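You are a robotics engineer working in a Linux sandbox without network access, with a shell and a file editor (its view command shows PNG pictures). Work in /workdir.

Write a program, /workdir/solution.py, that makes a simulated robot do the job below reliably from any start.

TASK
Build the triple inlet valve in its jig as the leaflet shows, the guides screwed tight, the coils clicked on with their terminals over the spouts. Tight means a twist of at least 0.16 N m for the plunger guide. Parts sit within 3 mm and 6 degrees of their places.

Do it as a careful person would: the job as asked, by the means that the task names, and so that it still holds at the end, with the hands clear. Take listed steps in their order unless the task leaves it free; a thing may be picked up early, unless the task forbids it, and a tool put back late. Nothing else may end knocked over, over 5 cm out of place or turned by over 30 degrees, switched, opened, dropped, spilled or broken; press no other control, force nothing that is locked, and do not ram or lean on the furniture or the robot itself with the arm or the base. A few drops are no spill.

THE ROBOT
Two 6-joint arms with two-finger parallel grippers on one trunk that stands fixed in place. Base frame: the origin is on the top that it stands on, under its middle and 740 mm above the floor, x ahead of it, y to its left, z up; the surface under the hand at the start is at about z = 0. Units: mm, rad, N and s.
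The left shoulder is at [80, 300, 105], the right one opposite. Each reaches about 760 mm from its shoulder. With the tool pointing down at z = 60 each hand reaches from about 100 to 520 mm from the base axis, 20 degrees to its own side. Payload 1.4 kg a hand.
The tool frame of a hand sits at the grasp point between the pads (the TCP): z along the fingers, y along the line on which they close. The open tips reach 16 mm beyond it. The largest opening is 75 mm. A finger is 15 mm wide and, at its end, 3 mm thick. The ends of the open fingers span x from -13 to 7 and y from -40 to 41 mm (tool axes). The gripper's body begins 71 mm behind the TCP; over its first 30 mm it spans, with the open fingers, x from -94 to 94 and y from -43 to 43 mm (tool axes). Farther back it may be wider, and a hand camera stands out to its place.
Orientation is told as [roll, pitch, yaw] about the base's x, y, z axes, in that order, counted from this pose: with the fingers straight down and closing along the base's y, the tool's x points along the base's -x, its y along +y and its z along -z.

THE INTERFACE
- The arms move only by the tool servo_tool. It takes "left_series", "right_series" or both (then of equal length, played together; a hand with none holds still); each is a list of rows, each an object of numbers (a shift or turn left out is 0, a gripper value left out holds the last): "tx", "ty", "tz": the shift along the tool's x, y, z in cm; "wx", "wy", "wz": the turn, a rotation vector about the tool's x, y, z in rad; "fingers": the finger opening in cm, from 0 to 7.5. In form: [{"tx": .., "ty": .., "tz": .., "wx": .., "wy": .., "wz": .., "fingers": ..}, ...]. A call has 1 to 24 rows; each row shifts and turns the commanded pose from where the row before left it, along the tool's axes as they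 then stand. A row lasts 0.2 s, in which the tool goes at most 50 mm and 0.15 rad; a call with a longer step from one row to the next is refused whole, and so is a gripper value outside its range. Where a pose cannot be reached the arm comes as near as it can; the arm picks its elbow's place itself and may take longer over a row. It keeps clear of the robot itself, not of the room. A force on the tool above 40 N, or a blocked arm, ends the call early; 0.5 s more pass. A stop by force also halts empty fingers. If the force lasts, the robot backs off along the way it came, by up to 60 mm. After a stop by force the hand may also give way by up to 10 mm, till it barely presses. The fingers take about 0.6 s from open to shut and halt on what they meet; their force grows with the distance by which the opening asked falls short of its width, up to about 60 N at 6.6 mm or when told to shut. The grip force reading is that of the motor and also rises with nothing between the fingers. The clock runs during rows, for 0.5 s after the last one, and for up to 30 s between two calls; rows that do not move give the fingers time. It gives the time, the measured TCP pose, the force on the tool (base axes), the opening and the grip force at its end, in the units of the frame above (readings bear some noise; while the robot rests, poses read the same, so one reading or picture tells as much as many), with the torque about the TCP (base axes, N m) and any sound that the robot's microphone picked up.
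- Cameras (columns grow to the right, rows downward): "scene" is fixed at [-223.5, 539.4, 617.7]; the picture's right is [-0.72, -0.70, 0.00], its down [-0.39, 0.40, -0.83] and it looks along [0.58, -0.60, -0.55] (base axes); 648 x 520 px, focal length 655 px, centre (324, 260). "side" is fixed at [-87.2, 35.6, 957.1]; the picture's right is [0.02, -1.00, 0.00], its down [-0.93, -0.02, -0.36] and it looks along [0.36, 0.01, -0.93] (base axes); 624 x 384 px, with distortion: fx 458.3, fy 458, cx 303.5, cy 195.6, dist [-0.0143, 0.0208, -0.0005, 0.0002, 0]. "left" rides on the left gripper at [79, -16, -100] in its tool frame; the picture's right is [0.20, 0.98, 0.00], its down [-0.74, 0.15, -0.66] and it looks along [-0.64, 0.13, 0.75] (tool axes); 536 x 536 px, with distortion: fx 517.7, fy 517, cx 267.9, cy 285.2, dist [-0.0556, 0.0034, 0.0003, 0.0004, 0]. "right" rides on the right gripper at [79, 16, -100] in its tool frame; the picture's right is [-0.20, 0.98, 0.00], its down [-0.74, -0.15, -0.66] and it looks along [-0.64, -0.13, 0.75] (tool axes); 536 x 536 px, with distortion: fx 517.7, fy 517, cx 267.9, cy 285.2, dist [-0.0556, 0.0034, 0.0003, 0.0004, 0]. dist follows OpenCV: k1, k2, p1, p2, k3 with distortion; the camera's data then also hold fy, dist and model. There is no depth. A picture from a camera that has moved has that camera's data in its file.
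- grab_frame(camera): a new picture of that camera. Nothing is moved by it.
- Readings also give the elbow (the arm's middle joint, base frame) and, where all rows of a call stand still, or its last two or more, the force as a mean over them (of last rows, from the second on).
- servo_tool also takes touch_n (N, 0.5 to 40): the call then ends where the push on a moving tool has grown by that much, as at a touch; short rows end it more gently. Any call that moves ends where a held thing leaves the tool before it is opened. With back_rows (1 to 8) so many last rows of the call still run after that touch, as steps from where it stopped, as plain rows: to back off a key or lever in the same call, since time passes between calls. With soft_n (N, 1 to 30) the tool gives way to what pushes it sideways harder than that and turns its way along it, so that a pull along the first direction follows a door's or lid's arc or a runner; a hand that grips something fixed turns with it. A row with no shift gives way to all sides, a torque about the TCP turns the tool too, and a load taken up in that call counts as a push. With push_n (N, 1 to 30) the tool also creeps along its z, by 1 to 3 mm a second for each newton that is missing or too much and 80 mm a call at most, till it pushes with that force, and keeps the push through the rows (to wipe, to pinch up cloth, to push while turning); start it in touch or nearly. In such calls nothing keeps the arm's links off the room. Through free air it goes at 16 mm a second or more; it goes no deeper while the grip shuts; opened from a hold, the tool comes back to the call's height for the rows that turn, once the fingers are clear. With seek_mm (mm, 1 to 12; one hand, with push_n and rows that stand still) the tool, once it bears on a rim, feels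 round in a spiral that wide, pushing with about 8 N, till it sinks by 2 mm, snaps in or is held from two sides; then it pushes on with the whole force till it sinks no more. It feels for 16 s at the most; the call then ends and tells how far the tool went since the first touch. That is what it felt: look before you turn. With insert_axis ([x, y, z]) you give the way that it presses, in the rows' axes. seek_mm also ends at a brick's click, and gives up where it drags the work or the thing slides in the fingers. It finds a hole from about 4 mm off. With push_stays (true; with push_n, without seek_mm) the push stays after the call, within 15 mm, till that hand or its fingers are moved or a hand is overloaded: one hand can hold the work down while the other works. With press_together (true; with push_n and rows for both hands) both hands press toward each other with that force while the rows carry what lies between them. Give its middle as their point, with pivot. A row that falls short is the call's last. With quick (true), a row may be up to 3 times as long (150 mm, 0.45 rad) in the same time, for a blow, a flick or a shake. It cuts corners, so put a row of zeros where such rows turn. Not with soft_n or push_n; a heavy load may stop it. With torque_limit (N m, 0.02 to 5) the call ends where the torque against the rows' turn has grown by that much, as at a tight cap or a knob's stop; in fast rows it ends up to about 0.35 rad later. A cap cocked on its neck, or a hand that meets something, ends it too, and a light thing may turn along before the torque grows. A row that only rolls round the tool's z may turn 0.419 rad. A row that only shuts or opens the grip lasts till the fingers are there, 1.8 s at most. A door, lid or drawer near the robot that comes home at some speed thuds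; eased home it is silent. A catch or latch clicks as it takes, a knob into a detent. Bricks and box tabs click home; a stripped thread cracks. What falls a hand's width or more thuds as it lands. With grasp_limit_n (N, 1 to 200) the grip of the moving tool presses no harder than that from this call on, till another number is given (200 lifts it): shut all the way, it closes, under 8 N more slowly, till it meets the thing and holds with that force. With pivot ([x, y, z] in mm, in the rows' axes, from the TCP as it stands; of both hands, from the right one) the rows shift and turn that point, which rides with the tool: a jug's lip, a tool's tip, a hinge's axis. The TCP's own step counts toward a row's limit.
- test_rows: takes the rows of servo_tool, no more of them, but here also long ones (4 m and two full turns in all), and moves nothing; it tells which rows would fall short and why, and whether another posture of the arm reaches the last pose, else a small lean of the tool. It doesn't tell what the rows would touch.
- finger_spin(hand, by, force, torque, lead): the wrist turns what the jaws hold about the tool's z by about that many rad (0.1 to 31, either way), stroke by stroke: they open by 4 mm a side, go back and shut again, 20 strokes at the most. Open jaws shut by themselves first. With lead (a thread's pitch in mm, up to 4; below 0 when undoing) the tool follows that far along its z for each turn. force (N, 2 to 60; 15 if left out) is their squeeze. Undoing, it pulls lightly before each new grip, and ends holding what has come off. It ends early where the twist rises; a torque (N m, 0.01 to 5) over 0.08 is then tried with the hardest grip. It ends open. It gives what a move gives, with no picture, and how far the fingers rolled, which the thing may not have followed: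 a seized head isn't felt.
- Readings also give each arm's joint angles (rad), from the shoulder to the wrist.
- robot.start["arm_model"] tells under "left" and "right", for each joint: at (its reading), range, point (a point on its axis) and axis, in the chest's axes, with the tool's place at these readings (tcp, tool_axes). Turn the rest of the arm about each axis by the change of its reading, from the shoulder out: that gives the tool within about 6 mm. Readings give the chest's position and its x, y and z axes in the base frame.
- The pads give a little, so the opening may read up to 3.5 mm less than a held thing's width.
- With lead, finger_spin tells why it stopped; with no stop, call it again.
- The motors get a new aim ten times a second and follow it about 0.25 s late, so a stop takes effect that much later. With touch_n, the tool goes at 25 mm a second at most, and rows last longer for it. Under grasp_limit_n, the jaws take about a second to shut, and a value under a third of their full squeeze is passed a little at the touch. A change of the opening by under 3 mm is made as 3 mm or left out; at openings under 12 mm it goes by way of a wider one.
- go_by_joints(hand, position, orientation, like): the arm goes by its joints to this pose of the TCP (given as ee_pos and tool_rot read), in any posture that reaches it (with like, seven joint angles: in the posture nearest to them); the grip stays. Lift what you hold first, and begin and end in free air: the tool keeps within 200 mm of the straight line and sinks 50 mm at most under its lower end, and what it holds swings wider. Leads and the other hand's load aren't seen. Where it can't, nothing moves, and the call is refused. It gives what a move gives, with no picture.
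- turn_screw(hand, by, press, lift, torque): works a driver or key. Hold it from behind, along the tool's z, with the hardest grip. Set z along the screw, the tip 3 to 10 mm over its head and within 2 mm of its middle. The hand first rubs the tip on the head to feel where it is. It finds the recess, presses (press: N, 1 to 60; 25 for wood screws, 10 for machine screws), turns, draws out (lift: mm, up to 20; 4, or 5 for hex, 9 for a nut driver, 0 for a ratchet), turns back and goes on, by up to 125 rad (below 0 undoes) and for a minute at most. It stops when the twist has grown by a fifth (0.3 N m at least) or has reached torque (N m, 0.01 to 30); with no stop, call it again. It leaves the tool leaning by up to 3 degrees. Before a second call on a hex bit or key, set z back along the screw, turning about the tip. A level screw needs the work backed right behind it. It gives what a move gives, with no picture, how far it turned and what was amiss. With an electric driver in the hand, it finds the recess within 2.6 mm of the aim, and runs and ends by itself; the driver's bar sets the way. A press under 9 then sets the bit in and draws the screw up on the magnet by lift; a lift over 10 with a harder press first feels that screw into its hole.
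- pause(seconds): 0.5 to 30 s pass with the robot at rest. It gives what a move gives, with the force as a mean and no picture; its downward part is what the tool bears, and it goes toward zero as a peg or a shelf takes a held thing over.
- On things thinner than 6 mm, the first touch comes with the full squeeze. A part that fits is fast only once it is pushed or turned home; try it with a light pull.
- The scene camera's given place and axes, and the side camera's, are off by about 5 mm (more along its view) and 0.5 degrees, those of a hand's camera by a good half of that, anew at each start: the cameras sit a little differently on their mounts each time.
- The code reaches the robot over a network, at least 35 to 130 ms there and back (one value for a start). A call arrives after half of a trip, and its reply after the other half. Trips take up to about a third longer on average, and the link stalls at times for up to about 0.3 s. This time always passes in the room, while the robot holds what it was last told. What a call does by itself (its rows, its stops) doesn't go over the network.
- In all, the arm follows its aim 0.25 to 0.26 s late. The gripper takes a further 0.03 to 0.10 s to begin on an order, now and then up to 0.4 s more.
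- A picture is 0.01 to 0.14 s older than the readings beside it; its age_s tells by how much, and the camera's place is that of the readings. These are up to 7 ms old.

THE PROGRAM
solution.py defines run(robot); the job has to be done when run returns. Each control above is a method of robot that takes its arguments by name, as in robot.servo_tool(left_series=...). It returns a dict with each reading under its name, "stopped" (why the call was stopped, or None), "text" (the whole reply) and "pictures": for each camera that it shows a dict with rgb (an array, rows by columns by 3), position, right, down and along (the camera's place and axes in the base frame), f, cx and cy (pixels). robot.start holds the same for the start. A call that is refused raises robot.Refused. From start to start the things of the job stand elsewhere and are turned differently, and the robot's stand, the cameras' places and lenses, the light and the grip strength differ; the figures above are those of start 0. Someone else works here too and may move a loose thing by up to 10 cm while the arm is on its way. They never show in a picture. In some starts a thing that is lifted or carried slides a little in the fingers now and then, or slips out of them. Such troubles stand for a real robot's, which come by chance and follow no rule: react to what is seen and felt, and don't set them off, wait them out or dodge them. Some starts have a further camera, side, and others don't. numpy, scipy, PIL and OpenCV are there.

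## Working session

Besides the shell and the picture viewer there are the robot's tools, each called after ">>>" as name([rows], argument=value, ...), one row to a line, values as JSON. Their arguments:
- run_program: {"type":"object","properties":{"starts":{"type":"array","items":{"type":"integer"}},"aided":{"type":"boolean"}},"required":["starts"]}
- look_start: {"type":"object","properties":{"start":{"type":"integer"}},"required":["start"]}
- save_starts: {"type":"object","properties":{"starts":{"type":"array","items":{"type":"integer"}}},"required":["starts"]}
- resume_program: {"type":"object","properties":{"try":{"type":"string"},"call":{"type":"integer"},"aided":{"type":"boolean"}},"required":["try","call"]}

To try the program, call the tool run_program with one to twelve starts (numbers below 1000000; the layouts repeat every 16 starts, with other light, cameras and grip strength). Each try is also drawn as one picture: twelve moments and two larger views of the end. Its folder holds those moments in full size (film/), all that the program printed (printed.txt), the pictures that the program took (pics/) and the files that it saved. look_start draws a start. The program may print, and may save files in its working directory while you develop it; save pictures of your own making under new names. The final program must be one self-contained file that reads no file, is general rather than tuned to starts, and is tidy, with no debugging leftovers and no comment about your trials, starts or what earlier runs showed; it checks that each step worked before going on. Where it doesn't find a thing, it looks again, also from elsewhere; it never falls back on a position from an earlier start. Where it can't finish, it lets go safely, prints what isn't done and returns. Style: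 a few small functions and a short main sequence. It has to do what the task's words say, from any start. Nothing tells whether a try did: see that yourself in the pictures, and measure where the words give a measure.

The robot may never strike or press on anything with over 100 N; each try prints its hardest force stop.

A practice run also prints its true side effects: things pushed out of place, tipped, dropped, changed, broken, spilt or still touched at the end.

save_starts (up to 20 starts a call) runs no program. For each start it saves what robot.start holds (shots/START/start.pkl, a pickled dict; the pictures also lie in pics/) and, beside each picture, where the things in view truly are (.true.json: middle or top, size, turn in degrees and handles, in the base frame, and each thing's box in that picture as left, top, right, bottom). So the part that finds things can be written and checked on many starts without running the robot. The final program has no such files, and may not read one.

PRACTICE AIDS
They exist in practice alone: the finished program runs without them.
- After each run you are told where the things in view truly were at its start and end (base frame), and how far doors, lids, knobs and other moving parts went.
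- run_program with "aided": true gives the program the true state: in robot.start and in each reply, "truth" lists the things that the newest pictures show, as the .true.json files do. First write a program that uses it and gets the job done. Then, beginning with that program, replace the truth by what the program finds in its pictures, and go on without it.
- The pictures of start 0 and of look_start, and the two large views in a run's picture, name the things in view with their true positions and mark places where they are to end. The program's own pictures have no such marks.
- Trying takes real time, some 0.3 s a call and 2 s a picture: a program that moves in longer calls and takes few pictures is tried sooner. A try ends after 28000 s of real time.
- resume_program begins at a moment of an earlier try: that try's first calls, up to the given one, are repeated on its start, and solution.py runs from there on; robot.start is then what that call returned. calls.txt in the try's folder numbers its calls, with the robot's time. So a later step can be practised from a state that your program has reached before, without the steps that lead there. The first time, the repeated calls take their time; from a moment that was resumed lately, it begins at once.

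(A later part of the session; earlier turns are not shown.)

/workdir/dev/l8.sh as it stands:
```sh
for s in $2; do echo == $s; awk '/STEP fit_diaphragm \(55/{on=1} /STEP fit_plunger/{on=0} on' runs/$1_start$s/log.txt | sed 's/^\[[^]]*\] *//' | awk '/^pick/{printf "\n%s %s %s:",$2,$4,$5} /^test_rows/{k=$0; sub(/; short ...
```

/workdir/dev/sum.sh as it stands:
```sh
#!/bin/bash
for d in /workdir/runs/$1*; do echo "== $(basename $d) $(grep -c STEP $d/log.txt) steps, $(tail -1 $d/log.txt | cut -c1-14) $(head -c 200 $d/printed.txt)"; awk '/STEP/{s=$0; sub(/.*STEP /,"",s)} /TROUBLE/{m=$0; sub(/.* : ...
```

>>> run_program(starts=[344,360,376,392,408,424])

```text
start 344: the program ran to its end; ended at 2570 s after 1740 calls; force stops 0; side effects: none; picture: runs/043_start344/film.png
truly, at the start (base frame, mm): valve body middle [30.0, 473.0, 17.0], turned 152.0 degrees; diaphragm middle [316.0, 237.0, 10.0], turned 172.0 degrees; diaphragm middle [5.0, 228.0, 10.0], turned 106.0 degrees; diaphragm middle [302.0, 300.0, 10.0], turned 43.0 degrees; plunger guide middle [457.0, -153.0, 14.0], turned -46.0 degrees; coil middle [113.0, -3.0, 12.0], turned -141.0 degrees; plunger guide middle [370.0, -190.0, 14.0], turned -49.0 degrees; coil middle [321.0, -31.0, 12.0], turned -39.0 degrees; plunger guide middle [134.0, -115.0, 14.0], turned -140.0 degrees; coil middle [316.0, 150.0, 12.0], turned 24.0 degrees; leaflet middle [466.0, 283.0, 133.0], turned -91.0 degrees
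truly, at the end (base frame, mm): valve body middle [203.0, 201.0, 25.0], turned -90.0 degrees; diaphragm middle [205.0, 200.0, 44.0], turned -135.0 degrees; diaphragm middle [204.0, 255.0, 44.0], turned -19.0 degrees; diaphragm middle [205.0, 146.0, 44.0], turned 64.0 degrees; plunger guide middle [204.0, 201.0, 60.0], turned 78.0 degrees; coil middle [198.0, 146.0, 71.0], turned -90.0 degrees; plunger guide middle [204.0, 256.0, 60.0], turned -97.0 degrees; coil middle [198.0, 201.0, 71.0], turned -90.0 degrees; plunger guide middle [204.0, 146.0, 60.0], turned -3.0 degrees; coil middle [197.0, 256.0, 71.0], turned -90.0 degrees; leaflet middle [466.0, 283.0, 133.0], turned -91.0 degrees

start 360: the program ran to its end; ended at 1894 s after 1257 calls; force stops 0; side effects: none; picture: runs/043_start360/film.png
truly, at the start (base frame, mm): valve body middle [30.0, 473.0, 17.0], turned 152.0 degrees; diaphragm middle [316.0, 237.0, 10.0], turned 172.0 degrees; diaphragm middle [5.0, 228.0, 10.0], turned 106.0 degrees; diaphragm middle [302.0, 300.0, 10.0], turned 43.0 degrees; plunger guide middle [457.0, -153.0, 14.0], turned -46.0 degrees; coil middle [113.0, -3.0, 12.0], turned -141.0 degrees; plunger guide middle [370.0, -190.0, 14.0], turned -49.0 degrees; coil middle [321.0, -31.0, 12.0], turned -39.0 degrees; plunger guide middle [134.0, -115.0, 14.0], turned -140.0 degrees; coil middle [316.0, 150.0, 12.0], turned 24.0 degrees; leaflet middle [466.0, 283.0, 133.0], turned -91.0 degrees
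truly, at the end (base frame, mm): valve body middle [203.0, 200.0, 25.0], turned -90.0 degrees; diaphragm middle [205.0, 201.0, 44.0], turned -142.0 degrees; diaphragm middle [205.0, 256.0, 44.0], turned -175.0 degrees; diaphragm middle [204.0, 145.0, 44.0], turned 62.0 degrees; plunger guide middle [205.0, 255.0, 60.0], turned 73.0 degrees; coil middle [198.0, 200.0, 71.0], turned -90.0 degrees; plunger guide middle [204.0, 145.0, 60.0], turned -106.0 degrees; coil middle [198.0, 145.0, 71.0], turned -90.0 degrees; plunger guide middle [205.0, 200.0, 60.0], turned 26.0 degrees; coil middle [198.0, 255.0, 71.0], turned -90.0 degrees; leaflet middle [466.0, 283.0, 133.0], turned -91.0 degrees

start 376: the program ran to its end; ended at 1768 s after 979 calls; force stops 0; side effects: none; picture: runs/043_start376/film.png
truly, at the start (base frame, mm): valve body middle [30.0, 473.0, 17.0], turned 152.0 degrees; diaphragm middle [316.0, 237.0, 10.0], turned 172.0 degrees; plunger middle [175.0, 35.0, 20.0], turned -90.0 degrees; diaphragm middle [5.0, 228.0, 10.0], turned 106.0 degrees; plunger middle [215.0, 35.0, 20.0], turned -90.0 degrees; diaphragm middle [302.0, 300.0, 10.0], turned 43.0 degrees; plunger middle [255.0, 35.0, 20.0], turned -90.0 degrees; plunger guide middle [457.0, -153.0, 14.0], turned -46.0 degrees; coil middle [113.0, -3.0, 12.0], turned -141.0 degrees; plunger guide middle [370.0, -190.0, 14.0], turned -49.0 degrees; coil middle [321.0, -31.0, 12.0], turned -39.0 degrees; plunger guide middle [134.0, -115.0, 14.0], turned -140.0 degrees; coil middle [316.0, 150.0, 12.0], turned 24.0 degrees; leaflet middle [466.0, 283.0, 133.0], turned -91.0 degrees
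truly, at the end (base frame, mm): valve body middle [203.0, 200.0, 25.0], turned -91.0 degrees; diaphragm middle [205.0, 200.0, 44.0], turned -144.0 degrees; diaphragm middle [205.0, 254.0, 44.0], turned 22.0 degrees; diaphragm middle [204.0, 145.0, 44.0], turned -64.0 degrees; plunger guide middle [205.0, 200.0, 60.0], turned 104.0 degrees; coil middle [198.0, 200.0, 71.0], turned -91.0 degrees; plunger guide middle [204.0, 145.0, 60.0], turned -104.0 degrees; coil middle [198.0, 145.0, 71.0], turned -91.0 degrees; plunger guide middle [206.0, 255.0, 60.0], turned 45.0 degrees; coil middle [199.0, 255.0, 71.0], turned -91.0 degrees; leaflet middle [466.0, 283.0, 133.0], turned -91.0 degrees

start 392: the program ran to its end; ended at 1689 s after 1064 calls; force stops 1, the hardest at 40 N; side effects: none; picture: runs/043_start392/film.png
truly, at the start (base frame, mm): valve body middle [30.0, 473.0, 17.0], turned 152.0 degrees; diaphragm middle [316.0, 237.0, 10.0], turned 172.0 degrees; plunger middle [175.0, 35.0, 20.0], turned -90.0 degrees; diaphragm middle [5.0, 228.0, 10.0], turned 106.0 degrees; plunger middle [215.0, 35.0, 20.0], turned -90.0 degrees; diaphragm middle [302.0, 300.0, 10.0], turned 43.0 degrees; plunger middle [255.0, 35.0, 20.0], turned -90.0 degrees; plunger guide middle [457.0, -153.0, 14.0], turned -46.0 degrees; coil middle [113.0, -3.0, 12.0], turned -141.0 degrees; plunger guide middle [370.0, -190.0, 14.0], turned -49.0 degrees; coil middle [321.0, -31.0, 12.0], turned -39.0 degrees; plunger guide middle [134.0, -115.0, 14.0], turned -140.0 degrees; coil middle [316.0, 150.0, 12.0], turned 24.0 degrees; leaflet middle [466.0, 283.0, 133.0], turned -91.0 degrees
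truly, at the end (base frame, mm): valve body middle [204.0, 199.0, 25.0], turned -90.0 degrees; diaphragm middle [205.0, 200.0, 44.0], turned -146.0 degrees; diaphragm middle [205.0, 145.0, 44.0], turned 61.0 degrees; plunger guide middle [205.0, 199.0, 60.0], turned 59.0 degrees; coil middle [198.0, 145.0, 71.0], turned -91.0 degrees; plunger guide middle [206.0, 254.0, 60.0], turned -82.0 degrees; coil middle [199.0, 255.0, 71.0], turned -90.0 degrees; plunger guide middle [205.0, 144.0, 60.0], turned -1.0 degrees; coil middle [198.0, 200.0, 71.0], turned -91.0 degrees; leaflet middle [466.0, 283.0, 133.0], turned -91.0 degrees

start 408: the program ran to its end; ended at 1910 s after 1268 calls; force stops 0; side effects: none; picture: runs/043_start408/film.png
truly, at the start (base frame, mm): valve body middle [30.0, 473.0, 17.0], turned 152.0 degrees; diaphragm middle [316.0, 237.0, 10.0], turned 172.0 degrees; plunger middle [175.0, 35.0, 20.0], turned -90.0 degrees; diaphragm middle [5.0, 228.0, 10.0], turned 106.0 degrees; diaphragm middle [302.0, 300.0, 10.0], turned 43.0 degrees; plunger middle [255.0, 35.0, 20.0], turned -90.0 degrees; plunger guide middle [457.0, -153.0, 14.0], turned -46.0 degrees; coil middle [113.0, -3.0, 12.0], turned -141.0 degrees; plunger guide middle [370.0, -190.0, 14.0], turned -49.0 degrees; coil middle [321.0, -31.0, 12.0], turned -39.0 degrees; plunger guide middle [134.0, -115.0, 14.0], turned -140.0 degrees; coil middle [316.0, 150.0, 12.0], turned 24.0 degrees; leaflet middle [466.0, 283.0, 133.0], turned -91.0 degrees
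truly, at the end (base frame, mm): valve body middle [204.0, 201.0, 25.0], turned -90.0 degrees; diaphragm middle [205.0, 146.0, 44.0], turned -157.0 degrees; diaphragm middle [206.0, 256.0, 44.0], turned 64.0 degrees; diaphragm middle [206.0, 201.0, 44.0], turned -50.0 degrees; plunger guide middle [206.0, 146.0, 60.0], turned 15.0 degrees; coil middle [199.0, 256.0, 71.0], turned -90.0 degrees; plunger guide middle [206.0, 256.0, 60.0], turned 8.0 degrees; coil middle [199.0, 146.0, 71.0], turned -90.0 degrees; plunger guide middle [206.0, 201.0, 60.0], turned 71.0 degrees; coil middle [199.0, 201.0, 71.0], turned -90.0 degrees; leaflet middle [466.0, 283.0, 133.0], turned -91.0 degrees

start 424: the program ran to its end; ended at 1649 s after 930 calls; force stops 0; side effects: none; picture: runs/043_start424/film.png
truly, at the start (base frame, mm): valve body middle [30.0, 473.0, 17.0], turned 152.0 degrees; diaphragm middle [316.0, 237.0, 10.0], turned 172.0 degrees; diaphragm middle [5.0, 228.0, 10.0], turned 106.0 degrees; diaphragm middle [302.0, 300.0, 10.0], turned 43.0 degrees; plunger guide middle [457.0, -153.0, 14.0], turned -46.0 degrees; coil middle [113.0, -3.0, 12.0], turned -141.0 degrees; plunger guide middle [370.0, -190.0, 14.0], turned -49.0 degrees; coil middle [321.0, -31.0, 12.0], turned -39.0 degrees; plunger guide middle [134.0, -115.0, 14.0], turned -140.0 degrees; coil middle [316.0, 150.0, 12.0], turned 24.0 degrees; leaflet middle [466.0, 283.0, 133.0], turned -91.0 degrees
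truly, at the end (base frame, mm): valve body middle [203.0, 199.0, 25.0], turned -90.0 degrees; diaphragm middle [204.0, 145.0, 44.0], turned -157.0 degrees; diaphragm middle [205.0, 200.0, 44.0], turned 76.0 degrees; plunger guide middle [205.0, 199.0, 60.0], turned 143.0 degrees; coil middle [198.0, 199.0, 71.0], turned -90.0 degrees; plunger guide middle [204.0, 144.0, 60.0], turned -101.0 degrees; coil middle [198.0, 254.0, 71.0], turned -90.0 degrees; plunger guide middle [205.0, 254.0, 60.0], turned -140.0 degrees; coil middle [198.0, 144.0, 71.0], turned -90.0 degrees; leaflet middle [466.0, 283.0, 133.0], turned -91.0 degrees
```

```bash
cd /workdir; dev/sum.sh 043 40 | grep -v "there is no free way" | cut -c1-200; for s in 344 360 376 392 408 424; do grep -c "TROUBLE in reach_for : there is no free\|TROUBLE in insert : there is no free" runs/043_start$s/log.txt; done | tr '\n' ' '
```

```text
== 043_start344 16 steps, [1740  2033s]  
[ 137   219s] fit_body () :: a place on the table cannot be seen
[ 149   230s] fit_body () :: a place on the table cannot be seen
[ 158   243s] fit_body () :: a place on the table cannot be seen
[ 163   249s] fit_body () :: a place on the table cannot be seen
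[ 177   268s] fit_body () :: a place on the table cannot be seen
[ 179   270s] fit_body () :: a place on the table cannot be seen
[ 187   281s] fit_body () :: a place on the table cannot be seen
[ 190   286s] fit_body () :: a place on the table cannot be seen
[ 193   289s] fit_body () :: a place on the table cannot be seen
[ 201   299s] fit_body () :: a place on the table cannot be seen
[ 205   304s] fit_body () :: a place on the table cannot be seen
[ 207   305s] fit_body () :: a place on the table cannot be seen
[ 213   313s] fit_body () :: a place on the table cannot be seen
[ 217   319s] fit_body () :: a place on the table cannot be seen
[ 221   321s] fit_body () :: a place on the table cannot be seen
[ 229   326s] fit_body () :: a place on the table cannot be seen
[ 238   335s] fit_body () :: a place on the table cannot be seen
[ 241   339s] fit_body () :: a place on the table cannot be seen
[ 246   343s] fit_body () :: a place on the table cannot be seen
[ 248   345s] fit_body () :: a place on the table cannot be seen
[ 256   355s] fit_body () :: a place on the table cannot be seen
[ 292   390s] fit_body () :: a place on the table cannot be seen
[ 458   554s] fit_diaphragm (55.0,) >> servo_tool {} None left hand out of reach, approached as far as the arm can: row 2 (row 2: the arm would meet the robot's body; short by 3.0 mm and 0.0 rad)
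[ 459   554s] fit_diaphragm (55.0,) :: the hand could not go where it should
== 043_start360 16 steps, [1257  1534s]  
[ 301   329s] fit_diaphragm (55.0,) >> servo_tool {} None right hand out of reach, approached as far as the arm can: row 3 (row 3: the arm would meet the robot's body; short by 6.0 mm and 0.0 rad)
[ 302   329s] fit_diaphragm (55.0,) :: the hand could not go where it should
[ 431   425s] fit_diaphragm (55.0,) :: the diaphragm is not where it was
== 043_start376 16 steps, [ 979  1465s]  
== 043_start392 16 steps, [1064  1427s]  
[ 198   245s] fit_diaphragm (0.0,) >> servo_tool {'grasp_limit_n': 3} stopped in row 3 (left hand): the force on the tool passed its limit at 40 N (the readings are from after the stop); the commanded
[ 199   246s] fit_diaphragm (0.0,) >> servo_tool {'grasp_limit_n': 3} None stops so far: 1, the hardest at 40 N
[ 200   247s] fit_diaphragm (0.0,) >> servo_tool {} None stops so far: 1, the hardest at 40 N
[ 202   249s] fit_diaphragm (0.0,) >> servo_tool {} None stops so far: 1, the hardest at 40 N
[ 203   249s] fit_diaphragm (0.0,) >> servo_tool {} None stops so far: 1, the hardest at 40 N
[ 204   250s] fit_diaphragm (0.0,) >> servo_tool {} None stops so far: 1, the hardest at 40 N
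[ 205   252s] fit_diaphragm (0.0,) >> servo_tool {'grasp_limit_n': 3} None stops so far: 1, the hardest at 40 N
[ 206   253s] fit_diaphragm (0.0,) >> servo_tool {} None stops so far: 1, the hardest at 40 N
[ 210   257s] fit_diaphragm (0.0,) >> servo_tool {} None stops so far: 1, the hardest at 40 N
[ 212   260s] fit_diaphragm (0.0,) >> servo_tool {} None stops so far: 1, the hardest at 40 N
[ 215   263s] fit_diaphragm (0.0,) >> servo_tool {} None stops so far: 1, the hardest at 40 N
[ 218   266s] fit_diaphragm (0.0,) >> servo_tool {} None stops so far: 1, the hardest at 40 N
[ 221   270s] fit_diaphragm (0.0,) >> servo_tool {} None stops so far: 1, the hardest at 40 N
[ 223   272s] fit_diaphragm (0.0,) >> servo_tool {} None stops so far: 1, the hardest at 40 N
[ 225   274s] fit_diaphragm (0.0,) >> servo_tool {} None stops so far: 1, the hardest at 40 N
[ 227   276s] fit_diaphragm (0.0,) >> servo_tool {} None stops so far: 1, the hardest at 40 N
[ 229   278s] fit_diaphragm (55.0,) >> servo_tool {} None stops so far: 1, the hardest at 40 N
[ 232   281s] fit_diaphragm (55.0,) >> servo_tool {} None stops so far: 1, the hardest at 40 N
[ 234   282s] fit_diaphragm (55.0,) >> servo_tool {} None stops so far: 1, the hardest at 40 N
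[ 236   284s] fit_diaphragm (55.0,) >> servo_tool {} None stops so far: 1, the hardest at 40 N
[ 238   285s] fit_diaphragm (55.0,) >> servo_tool {} None stops so far: 1, the hardest at 40 N
[ 243   287s] fit_diaphragm (55.0,) >> servo_tool {} None stops so far: 1, the hardest at 40 N
[ 246   288s] fit_diaphragm (55.0,) >> servo_tool {} None stops so far: 1, the hardest at 40 N
[ 249   289s] fit_diaphragm (55.0,) >> servo_tool {} None stops so far: 1, the hardest at 40 N
[ 250   291s] fit_diaphragm (55.0,) >> servo_tool {'grasp_limit_n': 3} None stops so far: 1, the hardest at 40 N
[ 252   293s] fit_diaphragm (55.0,) >> servo_tool {} None stops so far: 1, the hardest at 40 N
[ 256   298s] fit_diaphragm (55.0,) >> servo_tool {} None stops so far: 1, the hardest at 40 N
[ 258   300s] fit_diaphragm (55.0,) >> servo_tool {} None stops so far: 1, the hardest at 40 N
[ 260   304s] fit_diaphragm (55.0,) >> servo_tool {} None stops so far: 1, the hardest at 40 N
[ 261   306s] fit_diaphragm (55.0,) >> servo_tool {} None stops so far: 1, the hardest at 40 N
[ 263   308s] fit_diaphragm (55.0,) >> servo_tool {} None stops so far: 1, the hardest at 40 N
[ 266   311s] fit_diaphragm (55.0,) >> servo_tool {} None stops so far: 1, the hardest at 40 N
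[ 269   314s] fit_diaphragm (55.0,) >> servo_tool {} None stops so far: 1, the hardest at 40 N
[ 271   315s] fit_diaphragm (55.0,) >> servo_tool {} None stops so far: 1, the hardest at 40 N
[ 273   316s] fit_diaphragm (55.0,) >> servo_tool {} None stops so far: 1, the hardest at 40 N
[ 275   317s] fit_diaphragm (55.0,) >> servo_tool {} None stops so far: 1, the hardest at 40 N
[ 277   318s] fit_diaphragm (55.0,) >> servo_tool {} None stops so far: 1, the hardest at 40 N
[ 280   321s] fit_diaphragm (55.0,) >> servo_tool {} None stops so far: 1, the hardest at 40 N
[ 282   322s] fit_diaphragm (55.0,) >> servo_tool {} None stops so far: 1, the hardest at 40 N
[ 284   323s] fit_diaphragm (55.0,) >> servo_tool {} None stops so far: 1, the hardest at 40 N
== 043_start408 16 steps, [1268  1661s]  
[ 510   494s] fit_diaphragm (55.0,) :: the diaphragm does not go into its place
== 043_start424 16 steps, [ 930  1380s]  
22 9 0 0 5 0 
```

```bash
cd /workdir && sed -i 's/&&!\/heard: snap \*\$\//\&\&!\/heard: snap *$\/\&\&!\/None stops so far[^|]*$\//' dev/sum.sh; awk -F'[][ ]+' '$2>=185 && $2<=208' runs/043_start392/log.txt | grep -v "None stops so far" | cut -c1-330
```

```text
[ 185   230s]    glide [203. 146.  58.] err (-0.1 -0.9 2.7 -0.2 -0.1 -0.1) F [0.1, -1.1, 4.6]
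[ 185   230s]     offset [-0.05 -0.97  0.16] yaw -0.1
[ 186   231s]    see diaphragm* ok s=0.60  (-0.5 0.7 1.4 -0.2 -0.1 0.0)
[ 186   231s]    see jig ok s=0.77  (0.0 -0.3 -0.2 -0.0 0.0 0.0)
[ 186   232s]    see valve bod ok s=0.58  (-0.1 -0.2 0.1 -0.0 -0.1 -0.0)
[ 186   232s]     offset [ 0.08 -0.6   0.22] yaw -0.1
[ 186   232s] let_go left 28.7
[ 187   234s]    fingers 21 -> 21.1 0.1 crept [-0.12  0.16  0.18]
[ 188   235s]    glide [203. 146.  90.] err (0.0 -0.2 -1.0 0.2 0.2 -0.0) F [-0.3, 2.7, -4.1]
[ 188   235s] confirm left diaphragm@[203. 146.  45.]
[ 189   236s]    see jig ok s=0.78  (0.1 -0.0 0.0 -0.0 -0.0 -0.0)
[ 189   236s]    see valve bod ok s=0.65  (-0.2 0.0 0.5 -0.0 -0.0 0.0)
[ 189   236s]    see diaphragm ok s=0.71  (-1.0 0.5 3.0 0.0 0.0 -0.0)
[ 189   236s]     offset [ 0.17 -0.74 -0.01] yaw 15.0
[ 189   236s] STEP fit_diaphragm (0.0,)
[ 189   236s] CHECKPOINT fit_diaphragm
[ 189   236s] find_parts
[ 189   236s] fetch diaphragm@[314. 238.  10.]
[ 189   237s]  pick left diaphragm@[314. 238.  10.]
[ 189   237s]   reach_for left diaphragm@[314. 238.  10.]
[ 190   237s]      fingers 27.0 -> 27.0 0.1 crept [ 0.53 -0.56 -0.08]
[ 193   240s]      see jig ok s=0.83  (0.4 -0.0 -0.1 -0.0 -0.0 -0.0)
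[ 193   240s]      see diaphragm ok s=0.70  (-0.4 1.4 1.5 0.1 -0.0 0.0)
[ 194   241s]      glide [314. 238.  41.] err (0.2 0.1 0.8 -0.2 -0.3 0.2) F [0.5, -0.6, 1.5]
[ 195   242s]      see jig ok s=0.75  (0.0 -0.0 -0.1 -0.0 0.1 -0.0)
[ 195   242s]      see diaphragm ok s=0.67  (-0.3 0.5 1.5 -0.0 -0.0 -0.0)
[ 196   243s]      glide [314. 238.  27.] err (0.1 0.4 0.6 -0.2 -0.3 0.1) F [-0.7, -0.2, 1.5]
[ 196   243s]   close_on left diaphragm@[314. 238.  10.]
[ 197   244s]      see jig ok s=0.61  (0.1 -0.0 -0.1 -0.0 0.1 -0.1)
[ 197   244s]      see diaphragm ok s=0.69  (-0.2 0.6 1.0 -0.0 -0.0 0.0)
[ 197   244s]      settle (0.0 0.4 0.7 -0.2 -0.3 0.2) -> (0.0 0.4 0.7 -0.2 -0.3 0.2) 0
[ 198   245s]       >> servo_tool {'grasp_limit_n': 3} stopped in row 3 (left hand): the force on the tool passed its limit at 40 N (the readings are from after the stop); the commanded pose is now the measured one stops so far: 1, the hardest at 40 N | stopped in row 3 (left hand): the force on the tool passed its limit at 40 N
[ 199   246s]      fingers 0 -> 7.1 5.8 crept [-0.04  0.01  1.25]
[ 200   247s]      fingers 27.0 -> 27.3 0.1 crept [ 0.  -0.   0.1]
[ 201   248s]      see jig ok s=0.63  (-0.5 -0.1 -0.2 0.0 0.1 -0.0)
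[ 201   248s]      see diaphragm ok s=0.70  (-0.1 0.4 0.7 -0.0 0.0 0.0)
[ 204   250s]      settle (0.1 0.4 2.2 -0.2 -0.5 0.2) -> (-0.2 0.4 0.0 -0.0 0.0 0.4) 3
[ 205   252s]      fingers 0 -> 7.8 5.5 crept [ 0.16 -0.07  0.38]
[ 206   253s]     glide [315. 238.  56.] err (0.3 -0.2 -1.2 0.1 0.3 -0.0) F [0.5, 0.5, -2.3]
[ 207   254s]     see diaphragm* ok s=0.61  (-0.7 1.1 2.5 -0.3 0.3 -0.2)
[ 207   254s] insert left 8
[ 208   255s]     test_rows ok
```

```bash
cd /workdir && awk -F'[][ ]+' '$2>=20 && $2<=330' runs/043_start344/log.txt | grep -v "test_rows\|  see \|TROUBLE" | cut -c1-170 | head -70
```

```text
[  22    22s]    fingers 75 -> 74.9 0.1 crept [0.09 0.33 0.  ]
[  26    35s]  calibrate left jig@[200. 204.  10.]
[  47    66s]  calibrate right jig@[205. 200.  10.]
[  70   102s] STEP fit_body ()
[  70   102s] CHECKPOINT fit_body
[  70   102s] find_parts
[  70   102s]  comb_table
[  70   102s]   search_at
[  72   107s]    identify diaphragm [294. 297.   0.] True 0.8s ['0.71@0:0', '0.47@1:-6', '0.44@1:-16', '0.43@1:175', '0.42@1:52', '0.40@1:26', '0.36@1:38']
[  72   107s]    identify diaphragm [309. 234.   0.] True 0.6s ['0.71@0:0', '0.51@1:21', '0.49@1:36', '0.45@1:15', '0.44@1:48', '0.44@1:45', '0.36@1:-155']
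[  72   107s]   search_at
[  74   112s]    identify coil [309. -33.   0.] True 1.9s ['0.70@0:51', '0.56@0:-129', '0.37@2:46', '0.36@2:50', '0.35@3:-131', '0.34@2:-36', '0.34@2:-35', '0.33@3:-134',
[  74   112s]   search_at
[  76   119s]    identify coil [105.   9.   0.] True 3.8s ['0.80@0:-52', '0.67@0:128', '0.44@3:39', '0.43@3:39', '0.42@1:-51', '0.41@3:-52', '0.41@1:129', '0.40@2:-52', '
[  76   119s]   search_at
[  80   127s]    identify plunger guide [ 438. -147.    0.] True 0.7s ['0.58@1:-46', '0.30@0:0', '0.22@1:128']
[  80   127s]   search_at
[  82   131s]    identify plunger guide [ 141. -105.    0.] True 1.1s ['0.59@1:-141', '0.48@1:-146', '0.32@0:-0', '0.23@1:30']
[  82   131s]   search_at
[  84   135s]    identify plunger guide [ 351. -183.    0.] True 2.0s ['0.56@1:-49', '0.51@1:-47', '0.35@1:-65', '0.22@0:-0', '0.19@1:138']
[  84   135s]   search_at
[  86   139s]    identify diaphragm [ -3. 228.   0.] False 0.3s ['0.69@0:-0', '0.67@1:58', '0.67@1:57', '0.45@1:27', '0.34@1:-127']
[  86   139s]   search_at
[  91   147s]    identify valve body [ 45. 462.   0.] True 1.4s ['0.72@0:-118', '0.46@0:62', '0.31@0:-113', '0.30@0:64']
[  91   147s]   search_at
[  93   156s]    identify coil [318. 147.   0.] True 4.8s ['0.73@0:114', '0.54@0:-67', '0.35@2:26', '0.34@3:-156', '0.34@2:25', '0.29@1:22', '0.29@1:119', '0.29@1:118', '
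[  93   156s]   search_at
[  97   163s]    identify diaphragm [ -3. 228.   0.] False 0.4s ['0.70@0:-0', '0.68@1:56', '0.67@1:56', '0.67@1:55', '0.44@1:27', '0.33@1:-127']
[  97   163s]   search_at
[  99   165s]    identify diaphragm [ -6. 228.   0.] False 0.3s ['0.69@0:-0', '0.66@1:32', '0.48@1:7', '0.46@1:43', '0.34@1:-149']
[  99   165s]   search_at
[ 101   167s]   search_at
[ 105   173s]   search_at
[ 109   178s]   search_at
[ 113   185s]   search_at
[ 117   191s]   search_at
[ 121   196s]   search_at
[ 126   203s]   search_at
[ 132   211s]   search_at
[ 137   219s]   search_at
[ 137   219s]   search_at
[ 139   221s]   search_at
[ 143   223s]   search_at
[ 147   228s]   search_at
[ 149   230s]   search_at
[ 149   230s]   search_at
[ 149   230s]   search_at
[ 152   234s]   search_at
[ 155   239s]   search_at
[ 158   243s]   search_at
[ 158   243s]   search_at
[ 160   245s]   search_at
[ 163   249s]   search_at
[ 163   249s]   search_at
[ 165   252s]   search_at
[ 170   259s]   search_at
[ 174   264s]   search_at
[ 177   268s]   search_at
[ 177   268s]   search_at
[ 177   268s]   search_at
[ 179   270s]   search_at
[ 179   270s]   search_at
[ 182   275s]   search_at
[ 185   279s]   search_at
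[ 187   281s]   search_at
[ 187   281s]   search_at
[ 190   286s]   search_at
[ 190   286s]   search_at
[ 190   286s]   search_at
[ 193   289s]   search_at
```

```bash
cd /workdir && bash dev/l8.sh 043 "344 360 408 376" 26 130
```

```text
== 344

left 3. 231.: ok ok ok SEE ok G SEE ok OOR ok
right 2. 232.: ok ok ok ok ok 17b 17b 17b 17b ok 17b 16b 17b 17b 17b 17b 17b 17b
left 2. 232.: 16b ok 15b ok 16b ok 16b ok 16b 16b ok 18b ok 16b 16b ok 16b 16b ok 16b
right 2. 232.: 17b 17b 17b 17b 17b 17b 17b 17b 17b ok 17b ok 17b 17b
right 2. 232.: 18b 18b ok 19b 18b 20b ok 19b ok 13o 19b 18b 19b 13o 18b
left 2. 232.: 18b 16b ok 18b 11b 18b 18b ok 18b ok 16b 16b 18b ok 18b 18b
left 2. 232.: 15b ok 16b 19b 17b 17b 15b 16b 11b ok 17b ok 17b 16b 17b
right 2. 232.: 16b 17b 17b 17b 17b 17b 17b 17b 17b ok 17b 17b ok 12o
right 2. 232.: 17b 17b 17b 20b 19b 18b 19b ok 18b ok 17b 18b 17b 17b
left 2. 232.: 11b ok 18b ok 18b ok 18b 18b 18b ok 16b ok 9b ok 18b ok 18b 16b ok
right 2. 232.: 19b 23o 11o 19b ok 8o 22o 19b 23o 12o 20b 20b 14o 14o 12o 19b
left 2. 232.: 16b ok 16b ok 16b 18b 16b ok 18b ok 18b 16b 18b 18b 16b 17b
left 2. 232.: 16b ok 16b ok 18b 18b 18b 18b ok 16b ok 18b ok 16b ok 16b ok 16b 16b
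left 2. 232.: 16b ok 18b 16b ok 16b 16b ok 16b 16b ok 18b 18b 18b 18b ok 16b
left 2. 232.: 18b 16b 16b 16b 16b ok 16b 16b 18b ok 9b 18b 18b 18b
right 2. 232.: 14o 21b ok 13o 19b ok 14o 19b ok 19b
left 2. 232.: 15b ok 16b ok 16b 16b ok 16b ok 14b ok 16b 18b 18b ok 16b 16b ok 16b
left 2. 232.: 16b ok 16b 16b 18b ok 18b ok 18b ok 18b ok 16b ok 18b 18b 9b
left 2. 232.: 18b 17b ok 18b 19b 19b ok 18b ok 18b ok 19b ok 16b 17b 17b ok 16b
right 2. 232.: 17b 18b 18b 17b ok 17b 19b ok 19b ok 8o 24o 12o 20b ok 17b 18b
left 2. 232.: 16b ok 16b 18b ok 18b ok 18b ok 18b ok 18b ok 18b 18b ok 16b 18b 18b
left 2. 232.: 20b 10b 19b ok 21b ok 20b 10b ok 20b ok 19b ok 18b 20b 18b ok 17b
left 2. 232.: 16b ok 16b ok 20b ok 20b ok 18b ok 18b ok 18b 16b ok 18b ok 18b ok 18b ok
left 2. 232.: 18b ok 19b ok 19b ok 17b 19b ok 18b ok 18b 17b ok 20b ok ok ok ok ok 9b 9b ok SEE 3b 3b ok G SEE 1b ok G CLOSE SEE o
left 404. 10.]: SEE G SEE G CLOSE SEE G SEE INSERT ok ok SEE ok G SEE ok ok ok ok SEE ok G ok G SEE ok G SEE

== 360

left 4. 231.: 19b 19b 18b 19b 19b 19b 17b ok ok
right 4. 231.: 17b 17b 17b 18b 17b ok 16b 17b 18b ok 19b 17b 17b 17b
right 4. 231.: 20b 22b 22b 22b 22b 22b ok 15o 23b 24o 22b 23b 22b 22b
right 4. 231.: ok ok ok SEE 2b 2b 3b OOR ok
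left 2. 231.: ok ok 15b ok 18b ok 16b ok 16b 16b 16b 16b ok 16b ok 18b ok 16b 18b
left 2. 231.: 18b 16b ok 17b ok 19b 19b 17b ok 19b 19b 19b ok 18b 18b ok 16b
left 2. 231.: 16b 16b ok 16b ok 16b ok 16b ok 18b 18b ok 16b ok 16b 16b ok 16b 16b
left 2. 231.: 16b ok 18b ok 18b ok 18b ok 18b ok 16b 19b 16b 17b ok 16b ok 19b 19b 16b
left 2. 231.: 18b ok 18b ok 18b ok 16b 18b 18b 16b
left 2. 231.: 18b ok 18b ok 18b 16b
right 2. 231.: 12o 8o 23o 24b 23o 9o 12o 12o 9o 13o 24b 24b 13o ok ok ok SEE ok ok ok ok ok SEE
left 176. 10.]: ok ok SEE ok G SEE ok G CLOSE SEE ok G SEE INSERT ok ok ok SEE ok G SEE ok SEE ok ok SEE ok ok ok ok ok ok ok ok S

== 408

left 5. 230.: 24b 24b 24b 24b 23b
left 5. 230.: 16b ok 16b ok 16b ok 16b ok 18b ok 19b ok 16b 16b ok 16b 18b 16b 19b
right 5. 230.: 20b ok 17b 20b 18b 18b 19b ok 19b 17b 17b 18b 17b 20b
right 5. 230.: 23b 23b ok 23b 23o 20b 22b 23b 9o ok 23b 16o 24b 22b 23b
left 5. 230.: 19b ok 20b 20b 19b ok 18b ok 17b ok 16b 17b ok 17b ok 17b 19b 19b
right 5. 230.: 24b ok 24b 24b 23b 23o 24b 24b 24b ok ok ok SEE ok G SEE ok ok ok ok ok ok ok ok ok G CLOSE SEE ok ok ok ok ok G SE
right 423. -406.: SEE G SEE G CLOSE SEE G SEE INSERT ok ok ok SEE ok G SEE ok SEE ok SEE ok G ok G SEE ok G SEE ok G SEE ok ok ok 

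== 376

left 2. 228.: ok ok ok ok SEE ok G SEE ok G CLOSE SEE ok ok ok SEE ok ok ok ok ok ok G SEE INSERT SEE G SEE SEE SEE SEE G G G SEE 
```

```bash
cd /workdir && cat src/a_geom.py src/b_solid.py src/c_view.py
```

```text
"""Builds the triple inlet valve in its jig.

The parts are found by colour and then measured by fitting their edges in the hand cameras'
pictures. Every such fit also corrects the model of the arm, so that the hand can be set
against the work to a fraction of a millimetre. Units: mm, rad, N.
"""
import collections
import contextlib
import copy
import functools
import itertools

import cv2
import numpy as np
from scipy.linalg import block_diag
from scipy.sparse.csgraph import dijkstra
from scipy.spatial import ConvexHull
from scipy.spatial.transform import Rotation

# ---------------------------------------------------------------- poses (4 x 4)

X, Y, Z = np.eye(3)
DEG = np.pi / 180
DOWN = np.diag([-1.0, 1.0, -1.0, 1.0])


class Trouble(Exception):
    """A step that did not work out."""


class Unreachable(Trouble):
    """A place that the arms cannot get to."""


class Missing(Trouble):
    """A part that no search has found."""


def pose(axes=np.eye(3), at=(0, 0, 0)):
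    T = np.eye(4)
    T[:3, :3], T[:3, 3] = axes, at
    return T


def shift(x=0.0, y=0.0, z=0.0):
    return pose(at=(x, y, z))


def turn(vector):
    return pose(cv2.Rodrigues(np.array(vector, float))[0])


def turns(axis, angles):
    """Turns about one of the coordinate axes, for an array of angles."""
    T = np.tile(np.eye(4), np.shape(angles) + (1, 1))
    i, j = (np.argmax(axis) + 1) % 3, (np.argmax(axis) + 2) % 3
    T[..., i, i] = T[..., j, j] = np.cos(angles)
    T[..., j, i], T[..., i, j] = np.sin(angles), -np.sin(angles)
    return T


def inv(T):
    return pose(T[:3, :3].T, -T[:3, :3].T @ T[:3, 3])


def apply(T, points):
    points = np.asarray(points, float)
    return points @ np.swapaxes(T[..., :3, :3], -1, -2) + (T[..., None, :3, 3] if points.ndim > 1 else T[..., :3, 3])


def step(six):
    """The pose of a shift and a rotation vector."""
    return shift(*six[:3]) @ turn(six[3:])


def as_step(T):
    return np.r_[T[:3, 3], Rotation.from_matrix(T[:3, :3]).as_rotvec()]


def norm(v):
    return np.linalg.norm(v, axis=-1)


def unit(v):
    return v / (norm(v)[..., None] + 1e-12)


def best(costs):
    return np.unravel_index(np.argmin(costs), costs.shape)


def yaw_of(T):
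    return np.arctan2(T[1, 0], T[0, 0])


def level(T):
    """The pose that stands flat on the table under T."""
    return shift(*T[:2, 3]) @ turn(Z * yaw_of(T))


def first(items):
    return items[0]


def spread(*sigmas):
    """Covariance of a pose from three sigmas in mm and three in degrees."""
    return np.diag(np.square(np.r_[sigmas[:3], np.radians(sigmas[3:])]))


def adjoint(T):
    """Carries a small step from the frame T into its parent frame."""
    R = T[:3, :3]
    return np.block([[R, np.cross(T[:3, 3], R.T).T], [np.zeros((3, 3)), R]])



# ---------------------------------------------------------------- solids

def along_line(a, b, gap):
    n = max(1, int(norm(b - a) / gap + 0.51))
    return a + np.outer((np.arange(n) + 0.5) / n, b - a), np.tile(unit(b - a), (n, 1))


class Block:
    """The convex hull of some corners; `lines` lists the pairs of them whose edges show."""

    def __init__(self, corners, lines=None):
        self.corners = np.array(corners, float)
        hull = ConvexHull(self.corners)
        self.planes = hull.equations
        self.lines = lines if lines is not None else [
            sorted(set(hull.simplices[i]) & set(hull.simplices[j])) for i, near in enumerate(hull.neighbors)
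            for j in near if i < j and self.planes[i, :3] @ self.planes[j, :3] < 0.99]

    def edges(self, eye, gap):
        return [along_line(self.corners[a], self.corners[b], gap) for a, b in sorted(self.lines)]

    def hides(self, points, rays):
        depth = points @ self.planes[:, :3].T + self.planes[:, 3] + 0.1
        rate = rays @ self.planes[:, :3].T + 1e-9
        cut = -depth / rate
        enter = np.where(rate < 0, cut, 0).max(1).clip(0)
        return enter < np.where(rate > 0, cut, 1e3).min(1)


class Lathe:
    """A turned solid from its (radius, height) outline; `rings` lists the corners that show."""

    def __init__(self, outline, rings=None):
        self.outline = np.array(outline, float)
        self.rings = [i for i in (range(len(outline)) if rings is None else rings) if outline[i][0] > 0]
        radius, (low, high) = self.outline[:, 0].max(), np.sort(self.outline[:, 1])[[0, -1]]
        self.corners = np.array([(r * np.cos(a), r * np.sin(a), z)
                                 for a in np.arange(10) * np.pi / 5 for r, z in outline if r > 0])
        self.middle, self.size = Z * (low + high) / 2, np.hypot(radius, (high - low) / 2)
        self.origin = np.array([-radius - 1, low - 1])
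        cut = np.zeros((int((high - low + 2) * 10), int((radius + 1) * 20)), np.uint8)
        for side in (1, -1):
            cv2.fillPoly(cut, [np.int32((self.outline * (side, 1) - self.origin) * 10 + 0.5)], 1)
        self.cut = cv2.erode(cut, np.ones((5, 5), np.uint8))

    def edges(self, eye, gap):
        found = []
        for r, z in self.outline[self.rings]:
            a = np.linspace(0, 2 * np.pi, max(8, int(6.283 * r / gap)), endpoint=False)
            found.append((np.c_[r * np.cos(a), r * np.sin(a), 0 * a + z], np.c_[-np.sin(a), np.cos(a), 0 * a]))
        for (r, z), (r2, z2) in zip(self.outline, self.outline[1:]):
            cosine = (r + (r - r2) / (z2 - z) * (z - eye[2])) / np.hypot(*eye[:2]) if z2 > z + 1 else 2
            for a in np.arctan2(eye[1], eye[0]) + np.arccos(cosine) * np.array([1, -1]) if abs(cosine) < 1 else ():
                out = np.array([np.cos(a), np.sin(a), 0])
                found.append(along_line(r * out + z * Z, r2 * out + z2 * Z, gap))
        return found

    def hides(self, points, rays):
        ahead = np.sum((self.middle - points) * rays, 1)
        near = (norm(points + ahead[:, None] * rays - self.middle) < self.size) & (ahead > -self.size)
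        hidden = np.zeros(len(points), bool)
        if near.any():
            t = np.linspace((ahead[near] - self.size).clip(0.2), ahead[near] + self.size, 40, axis=1)
            P = points[near, None] + t[..., None] * rays[near, None]
            cell = np.float32((np.dstack([np.hypot(P[..., 0], P[..., 1]), P[..., 2]]) - self.origin) * 10)
            hidden[near] = cv2.remap(self.cut, cell, None, cv2.INTER_NEAREST).any(1)
        return hidden


def box(xs, ys, zs):
    return Block(list(itertools.product(xs, ys, zs)))


def rod(radius, low, high, rings=None):
    return Lathe([(0, low), (radius, low), (radius, high), (0, high)], rings)


def model(*solids):
    """A model is a list of (solid, pose)."""
    return [(solid, np.eye(4)) for solid in solids]


def placed(T, parts):
    return [(solid, T @ at) for solid, at in parts]


def visible_edges(parts, eye, gap, screens=()):
    """Points on the edges of a model that are seen from `eye`, and the edges' directions there."""
    points, ways = [], []
    for solid, at in parts:
        for P, way in solid.edges(apply(np.linalg.inv(at), eye), gap):
            points.append(apply(at, P))
            ways.append(way @ at[:3, :3].T)
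    points, ways = np.vstack(points), np.vstack(ways)
    shown = np.arange(len(points))
    for solid, at in [*parts, *screens]:
        back = np.linalg.inv(at)
        P = apply(back, points[shown])
        shown = shown[~solid.hides(P, unit(apply(back, eye) - P))]
    return points, ways, shown


# ---------------------------------------------------------------- pictures and model fitting

class View:
    """A picture without its distortion, and its camera's pose."""

    def __init__(self, picture):
        self.K = np.array([[picture["f"], 0, picture["cx"]],
                           [0, picture.get("fy", picture["f"]), picture["cy"]], [0, 0, 1.0]])
        self.rgb = cv2.undistort(np.float32(picture["rgb"]), self.K, np.array(picture.get("dist", np.zeros(5))))
        axes = np.c_[picture["right"], picture["down"], picture["along"]]
        self.pose = pose(Rotation.from_matrix(axes).as_matrix(), picture["position"])
        smooth = cv2.GaussianBlur(self.rgb, (0, 0), 0.7)
        light = cv2.GaussianBlur(self.rgb.mean(2), (0, 0), 2.5)[..., None] + 40
        self.slopes = [cv2.Sobel(smooth, cv2.CV_32F, *d, scale=1 / 8) / light for d in ((1, 0), (0, 1))]
        self.screened = np.zeros(self.rgb.shape[:2], np.uint8)

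    def maps(self):
        """For twelve directions, how near each pixel is to an edge across them; with a wide empty border."""
        (gx, gy), maps = self.slopes, []
        for a in np.arange(12) * np.pi / 12:
            g = np.sum((gx * np.cos(a) + gy * np.sin(a)) ** 2 - 3 * (gy * np.cos(a) - gx * np.sin(a)) ** 2, 2).clip(0)
            g = cv2.dilate(np.float32(g / (g + 0.04 ** 2) * (self.screened == 0)), np.ones((3, 3)))
            maps.append(np.pad(np.uint8(255 * cv2.GaussianBlur(g, (0, 0), 1.3)), 300))
        return maps

    def project(self, points):
        """Pixels of points in the camera's frame."""
        return (points / points[..., 2:].clip(1))[..., :2] * np.diag(self.K)[:2] + self.K[:2, 2]

    def shows(self, pixels, margin=4):
        size = np.array(self.rgb.shape[1::-1])
        column, row = np.int32(pixels.clip(0, size - 1)).T
        return ((pixels > margin) & (pixels < size - margin)).all(-1) & (self.screened[row, column] == 0).T

    def contrast(self, pixels, normals):
        """How much of an edge lies at the pixels, across the normals."""
        gx, gy = (cv2.remap(g, np.float32(pixels), None, cv2.INTER_LINEAR) for g in self.slopes)
        nx, ny = normals[:, 0, None, None], normals[:, 1, None, None]
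        return np.sqrt(np.sum((gx * nx + gy * ny) ** 2 - (gy * nx - gx * ny) ** 2, 2).clip(0))

    def edge_peaks(self, pixels, normals, reach):
        """Offsets and strengths (0 to 1) of the edges met along each normal."""
        offsets = np.arange(-reach - 1, reach + 2.0)
        g = self.contrast(pixels[:, None] + offsets[:, None] * normals[:, None], normals)
        before, here, after = g[:, :-2], g[:, 1:-1], g[:, 2:]
        peak = (here > before) & (here >= after)
        fine = np.where(peak, (before - after) / (2 * (before + after - 2 * here) - 1e-9), 0)
        return offsets[1:-1] + fine, peak * here ** 2 / (here ** 2 + 0.04 ** 2)

    def outline(self, parts, T, screens=(), gap=5.0):
        """Edge points of a model at T (camera frame): points, pixels, normals, d(offset)/d(step)."""
        eye = inv(T)[:3, 3]
        points, ways, shown = visible_edges(parts, eye, gap * np.linalg.norm(eye) / self.K[0, 0],
                                            placed(inv(T), screens))
        shown = shown[self.shows(self.project(apply(T, points[shown])))]
        return (points[shown], *self.linearise(points[shown], ways[shown], T))

    def linearise(self, points, ways, T):
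        P = apply(T, points)
        pixels = self.project(P)
        way = unit(self.project(P + 0.01 * ways @ T[:3, :3].T) - pixels)
        normals = way[:, ::-1] * (1, -1)
        pull = np.c_[normals, -np.sum(normals * P[:, :2], 1) / P[:, 2]] * self.K[0, 0] / P[:, 2:] @ T[:3, :3]
        return pixels, normals, np.c_[pull, np.cross(points, pull)]


def match(offsets, strengths, expected, width):
    """For each edge point the offset that it is drawn to, and how strongly."""
    w = strengths * np.exp(-0.5 * ((offsets - expected[:, None]) / width) ** 2)
    total = w.sum(1)
    return np.sum(w * offsets, 1) / (total + 1e-9), total / (total + 0.3)


def refine(view, parts, start, prior, cov, screens=(), widths=(4, 2, 1, 1)):
    """Fits a model's pose (camera frame) to the edges. Returns pose, covariance and score."""
    T, known = start, np.linalg.inv(cov)
    info, score = known, 0.0
    for width in widths:
        _, pixels, normals, J = view.outline(parts, T, screens)
        if len(pixels) < 12:
            return T, cov, 0.0
        offsets, strengths = view.edge_peaks(pixels, normals, int(3 * width + 2))
        off, delta = as_step(inv(prior) @ T), np.zeros(6)
        for _ in range(8):
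            target, weight = match(offsets, strengths, J @ delta, width)
            A = J.T * weight / (2.0 * width) ** 2
            info = A @ J + known
            delta = np.linalg.solve(info, A @ target - known @ off)
        T = T @ step(delta)
        score = np.mean((strengths * np.exp(-0.5 * (offsets - (J @ delta)[:, None]) ** 2)).max(1))
    return T, np.linalg.inv(info), score


def slide(view, parts, T, reach, screens=()):
    """Slides a model's outline over the picture by up to `reach` pixels. Returns score and pose."""
    _, pixels, normals, _ = view.outline(parts, T, screens, gap=8.0)
    if len(pixels) < 12:
        return 0.0, T
    bins = np.round(np.arctan2(normals[:, 1], normals[:, 0]) * 12 / np.pi).astype(int) % 12
    reach = int(min(reach, 280))
    votes = np.zeros((reach + 1, reach + 1), np.int32)
    for b, (u, v) in zip(bins, np.int32(pixels + 300.5)):
        votes += view.maps[b][v - reach:v + reach + 1:2, u - reach:u + reach + 1:2]
    dv, du = 2 * np.array(np.unravel_index(votes.argmax(), votes.shape)) - reach
    centre = pixels.mean(0)
    rays = unit(np.c_[[centre, centre + (du, dv)], [1, 1]] @ np.linalg.inv(view.K).T)
    return votes.max() / len(pixels), turn(np.cross(*rays)) @ T
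```

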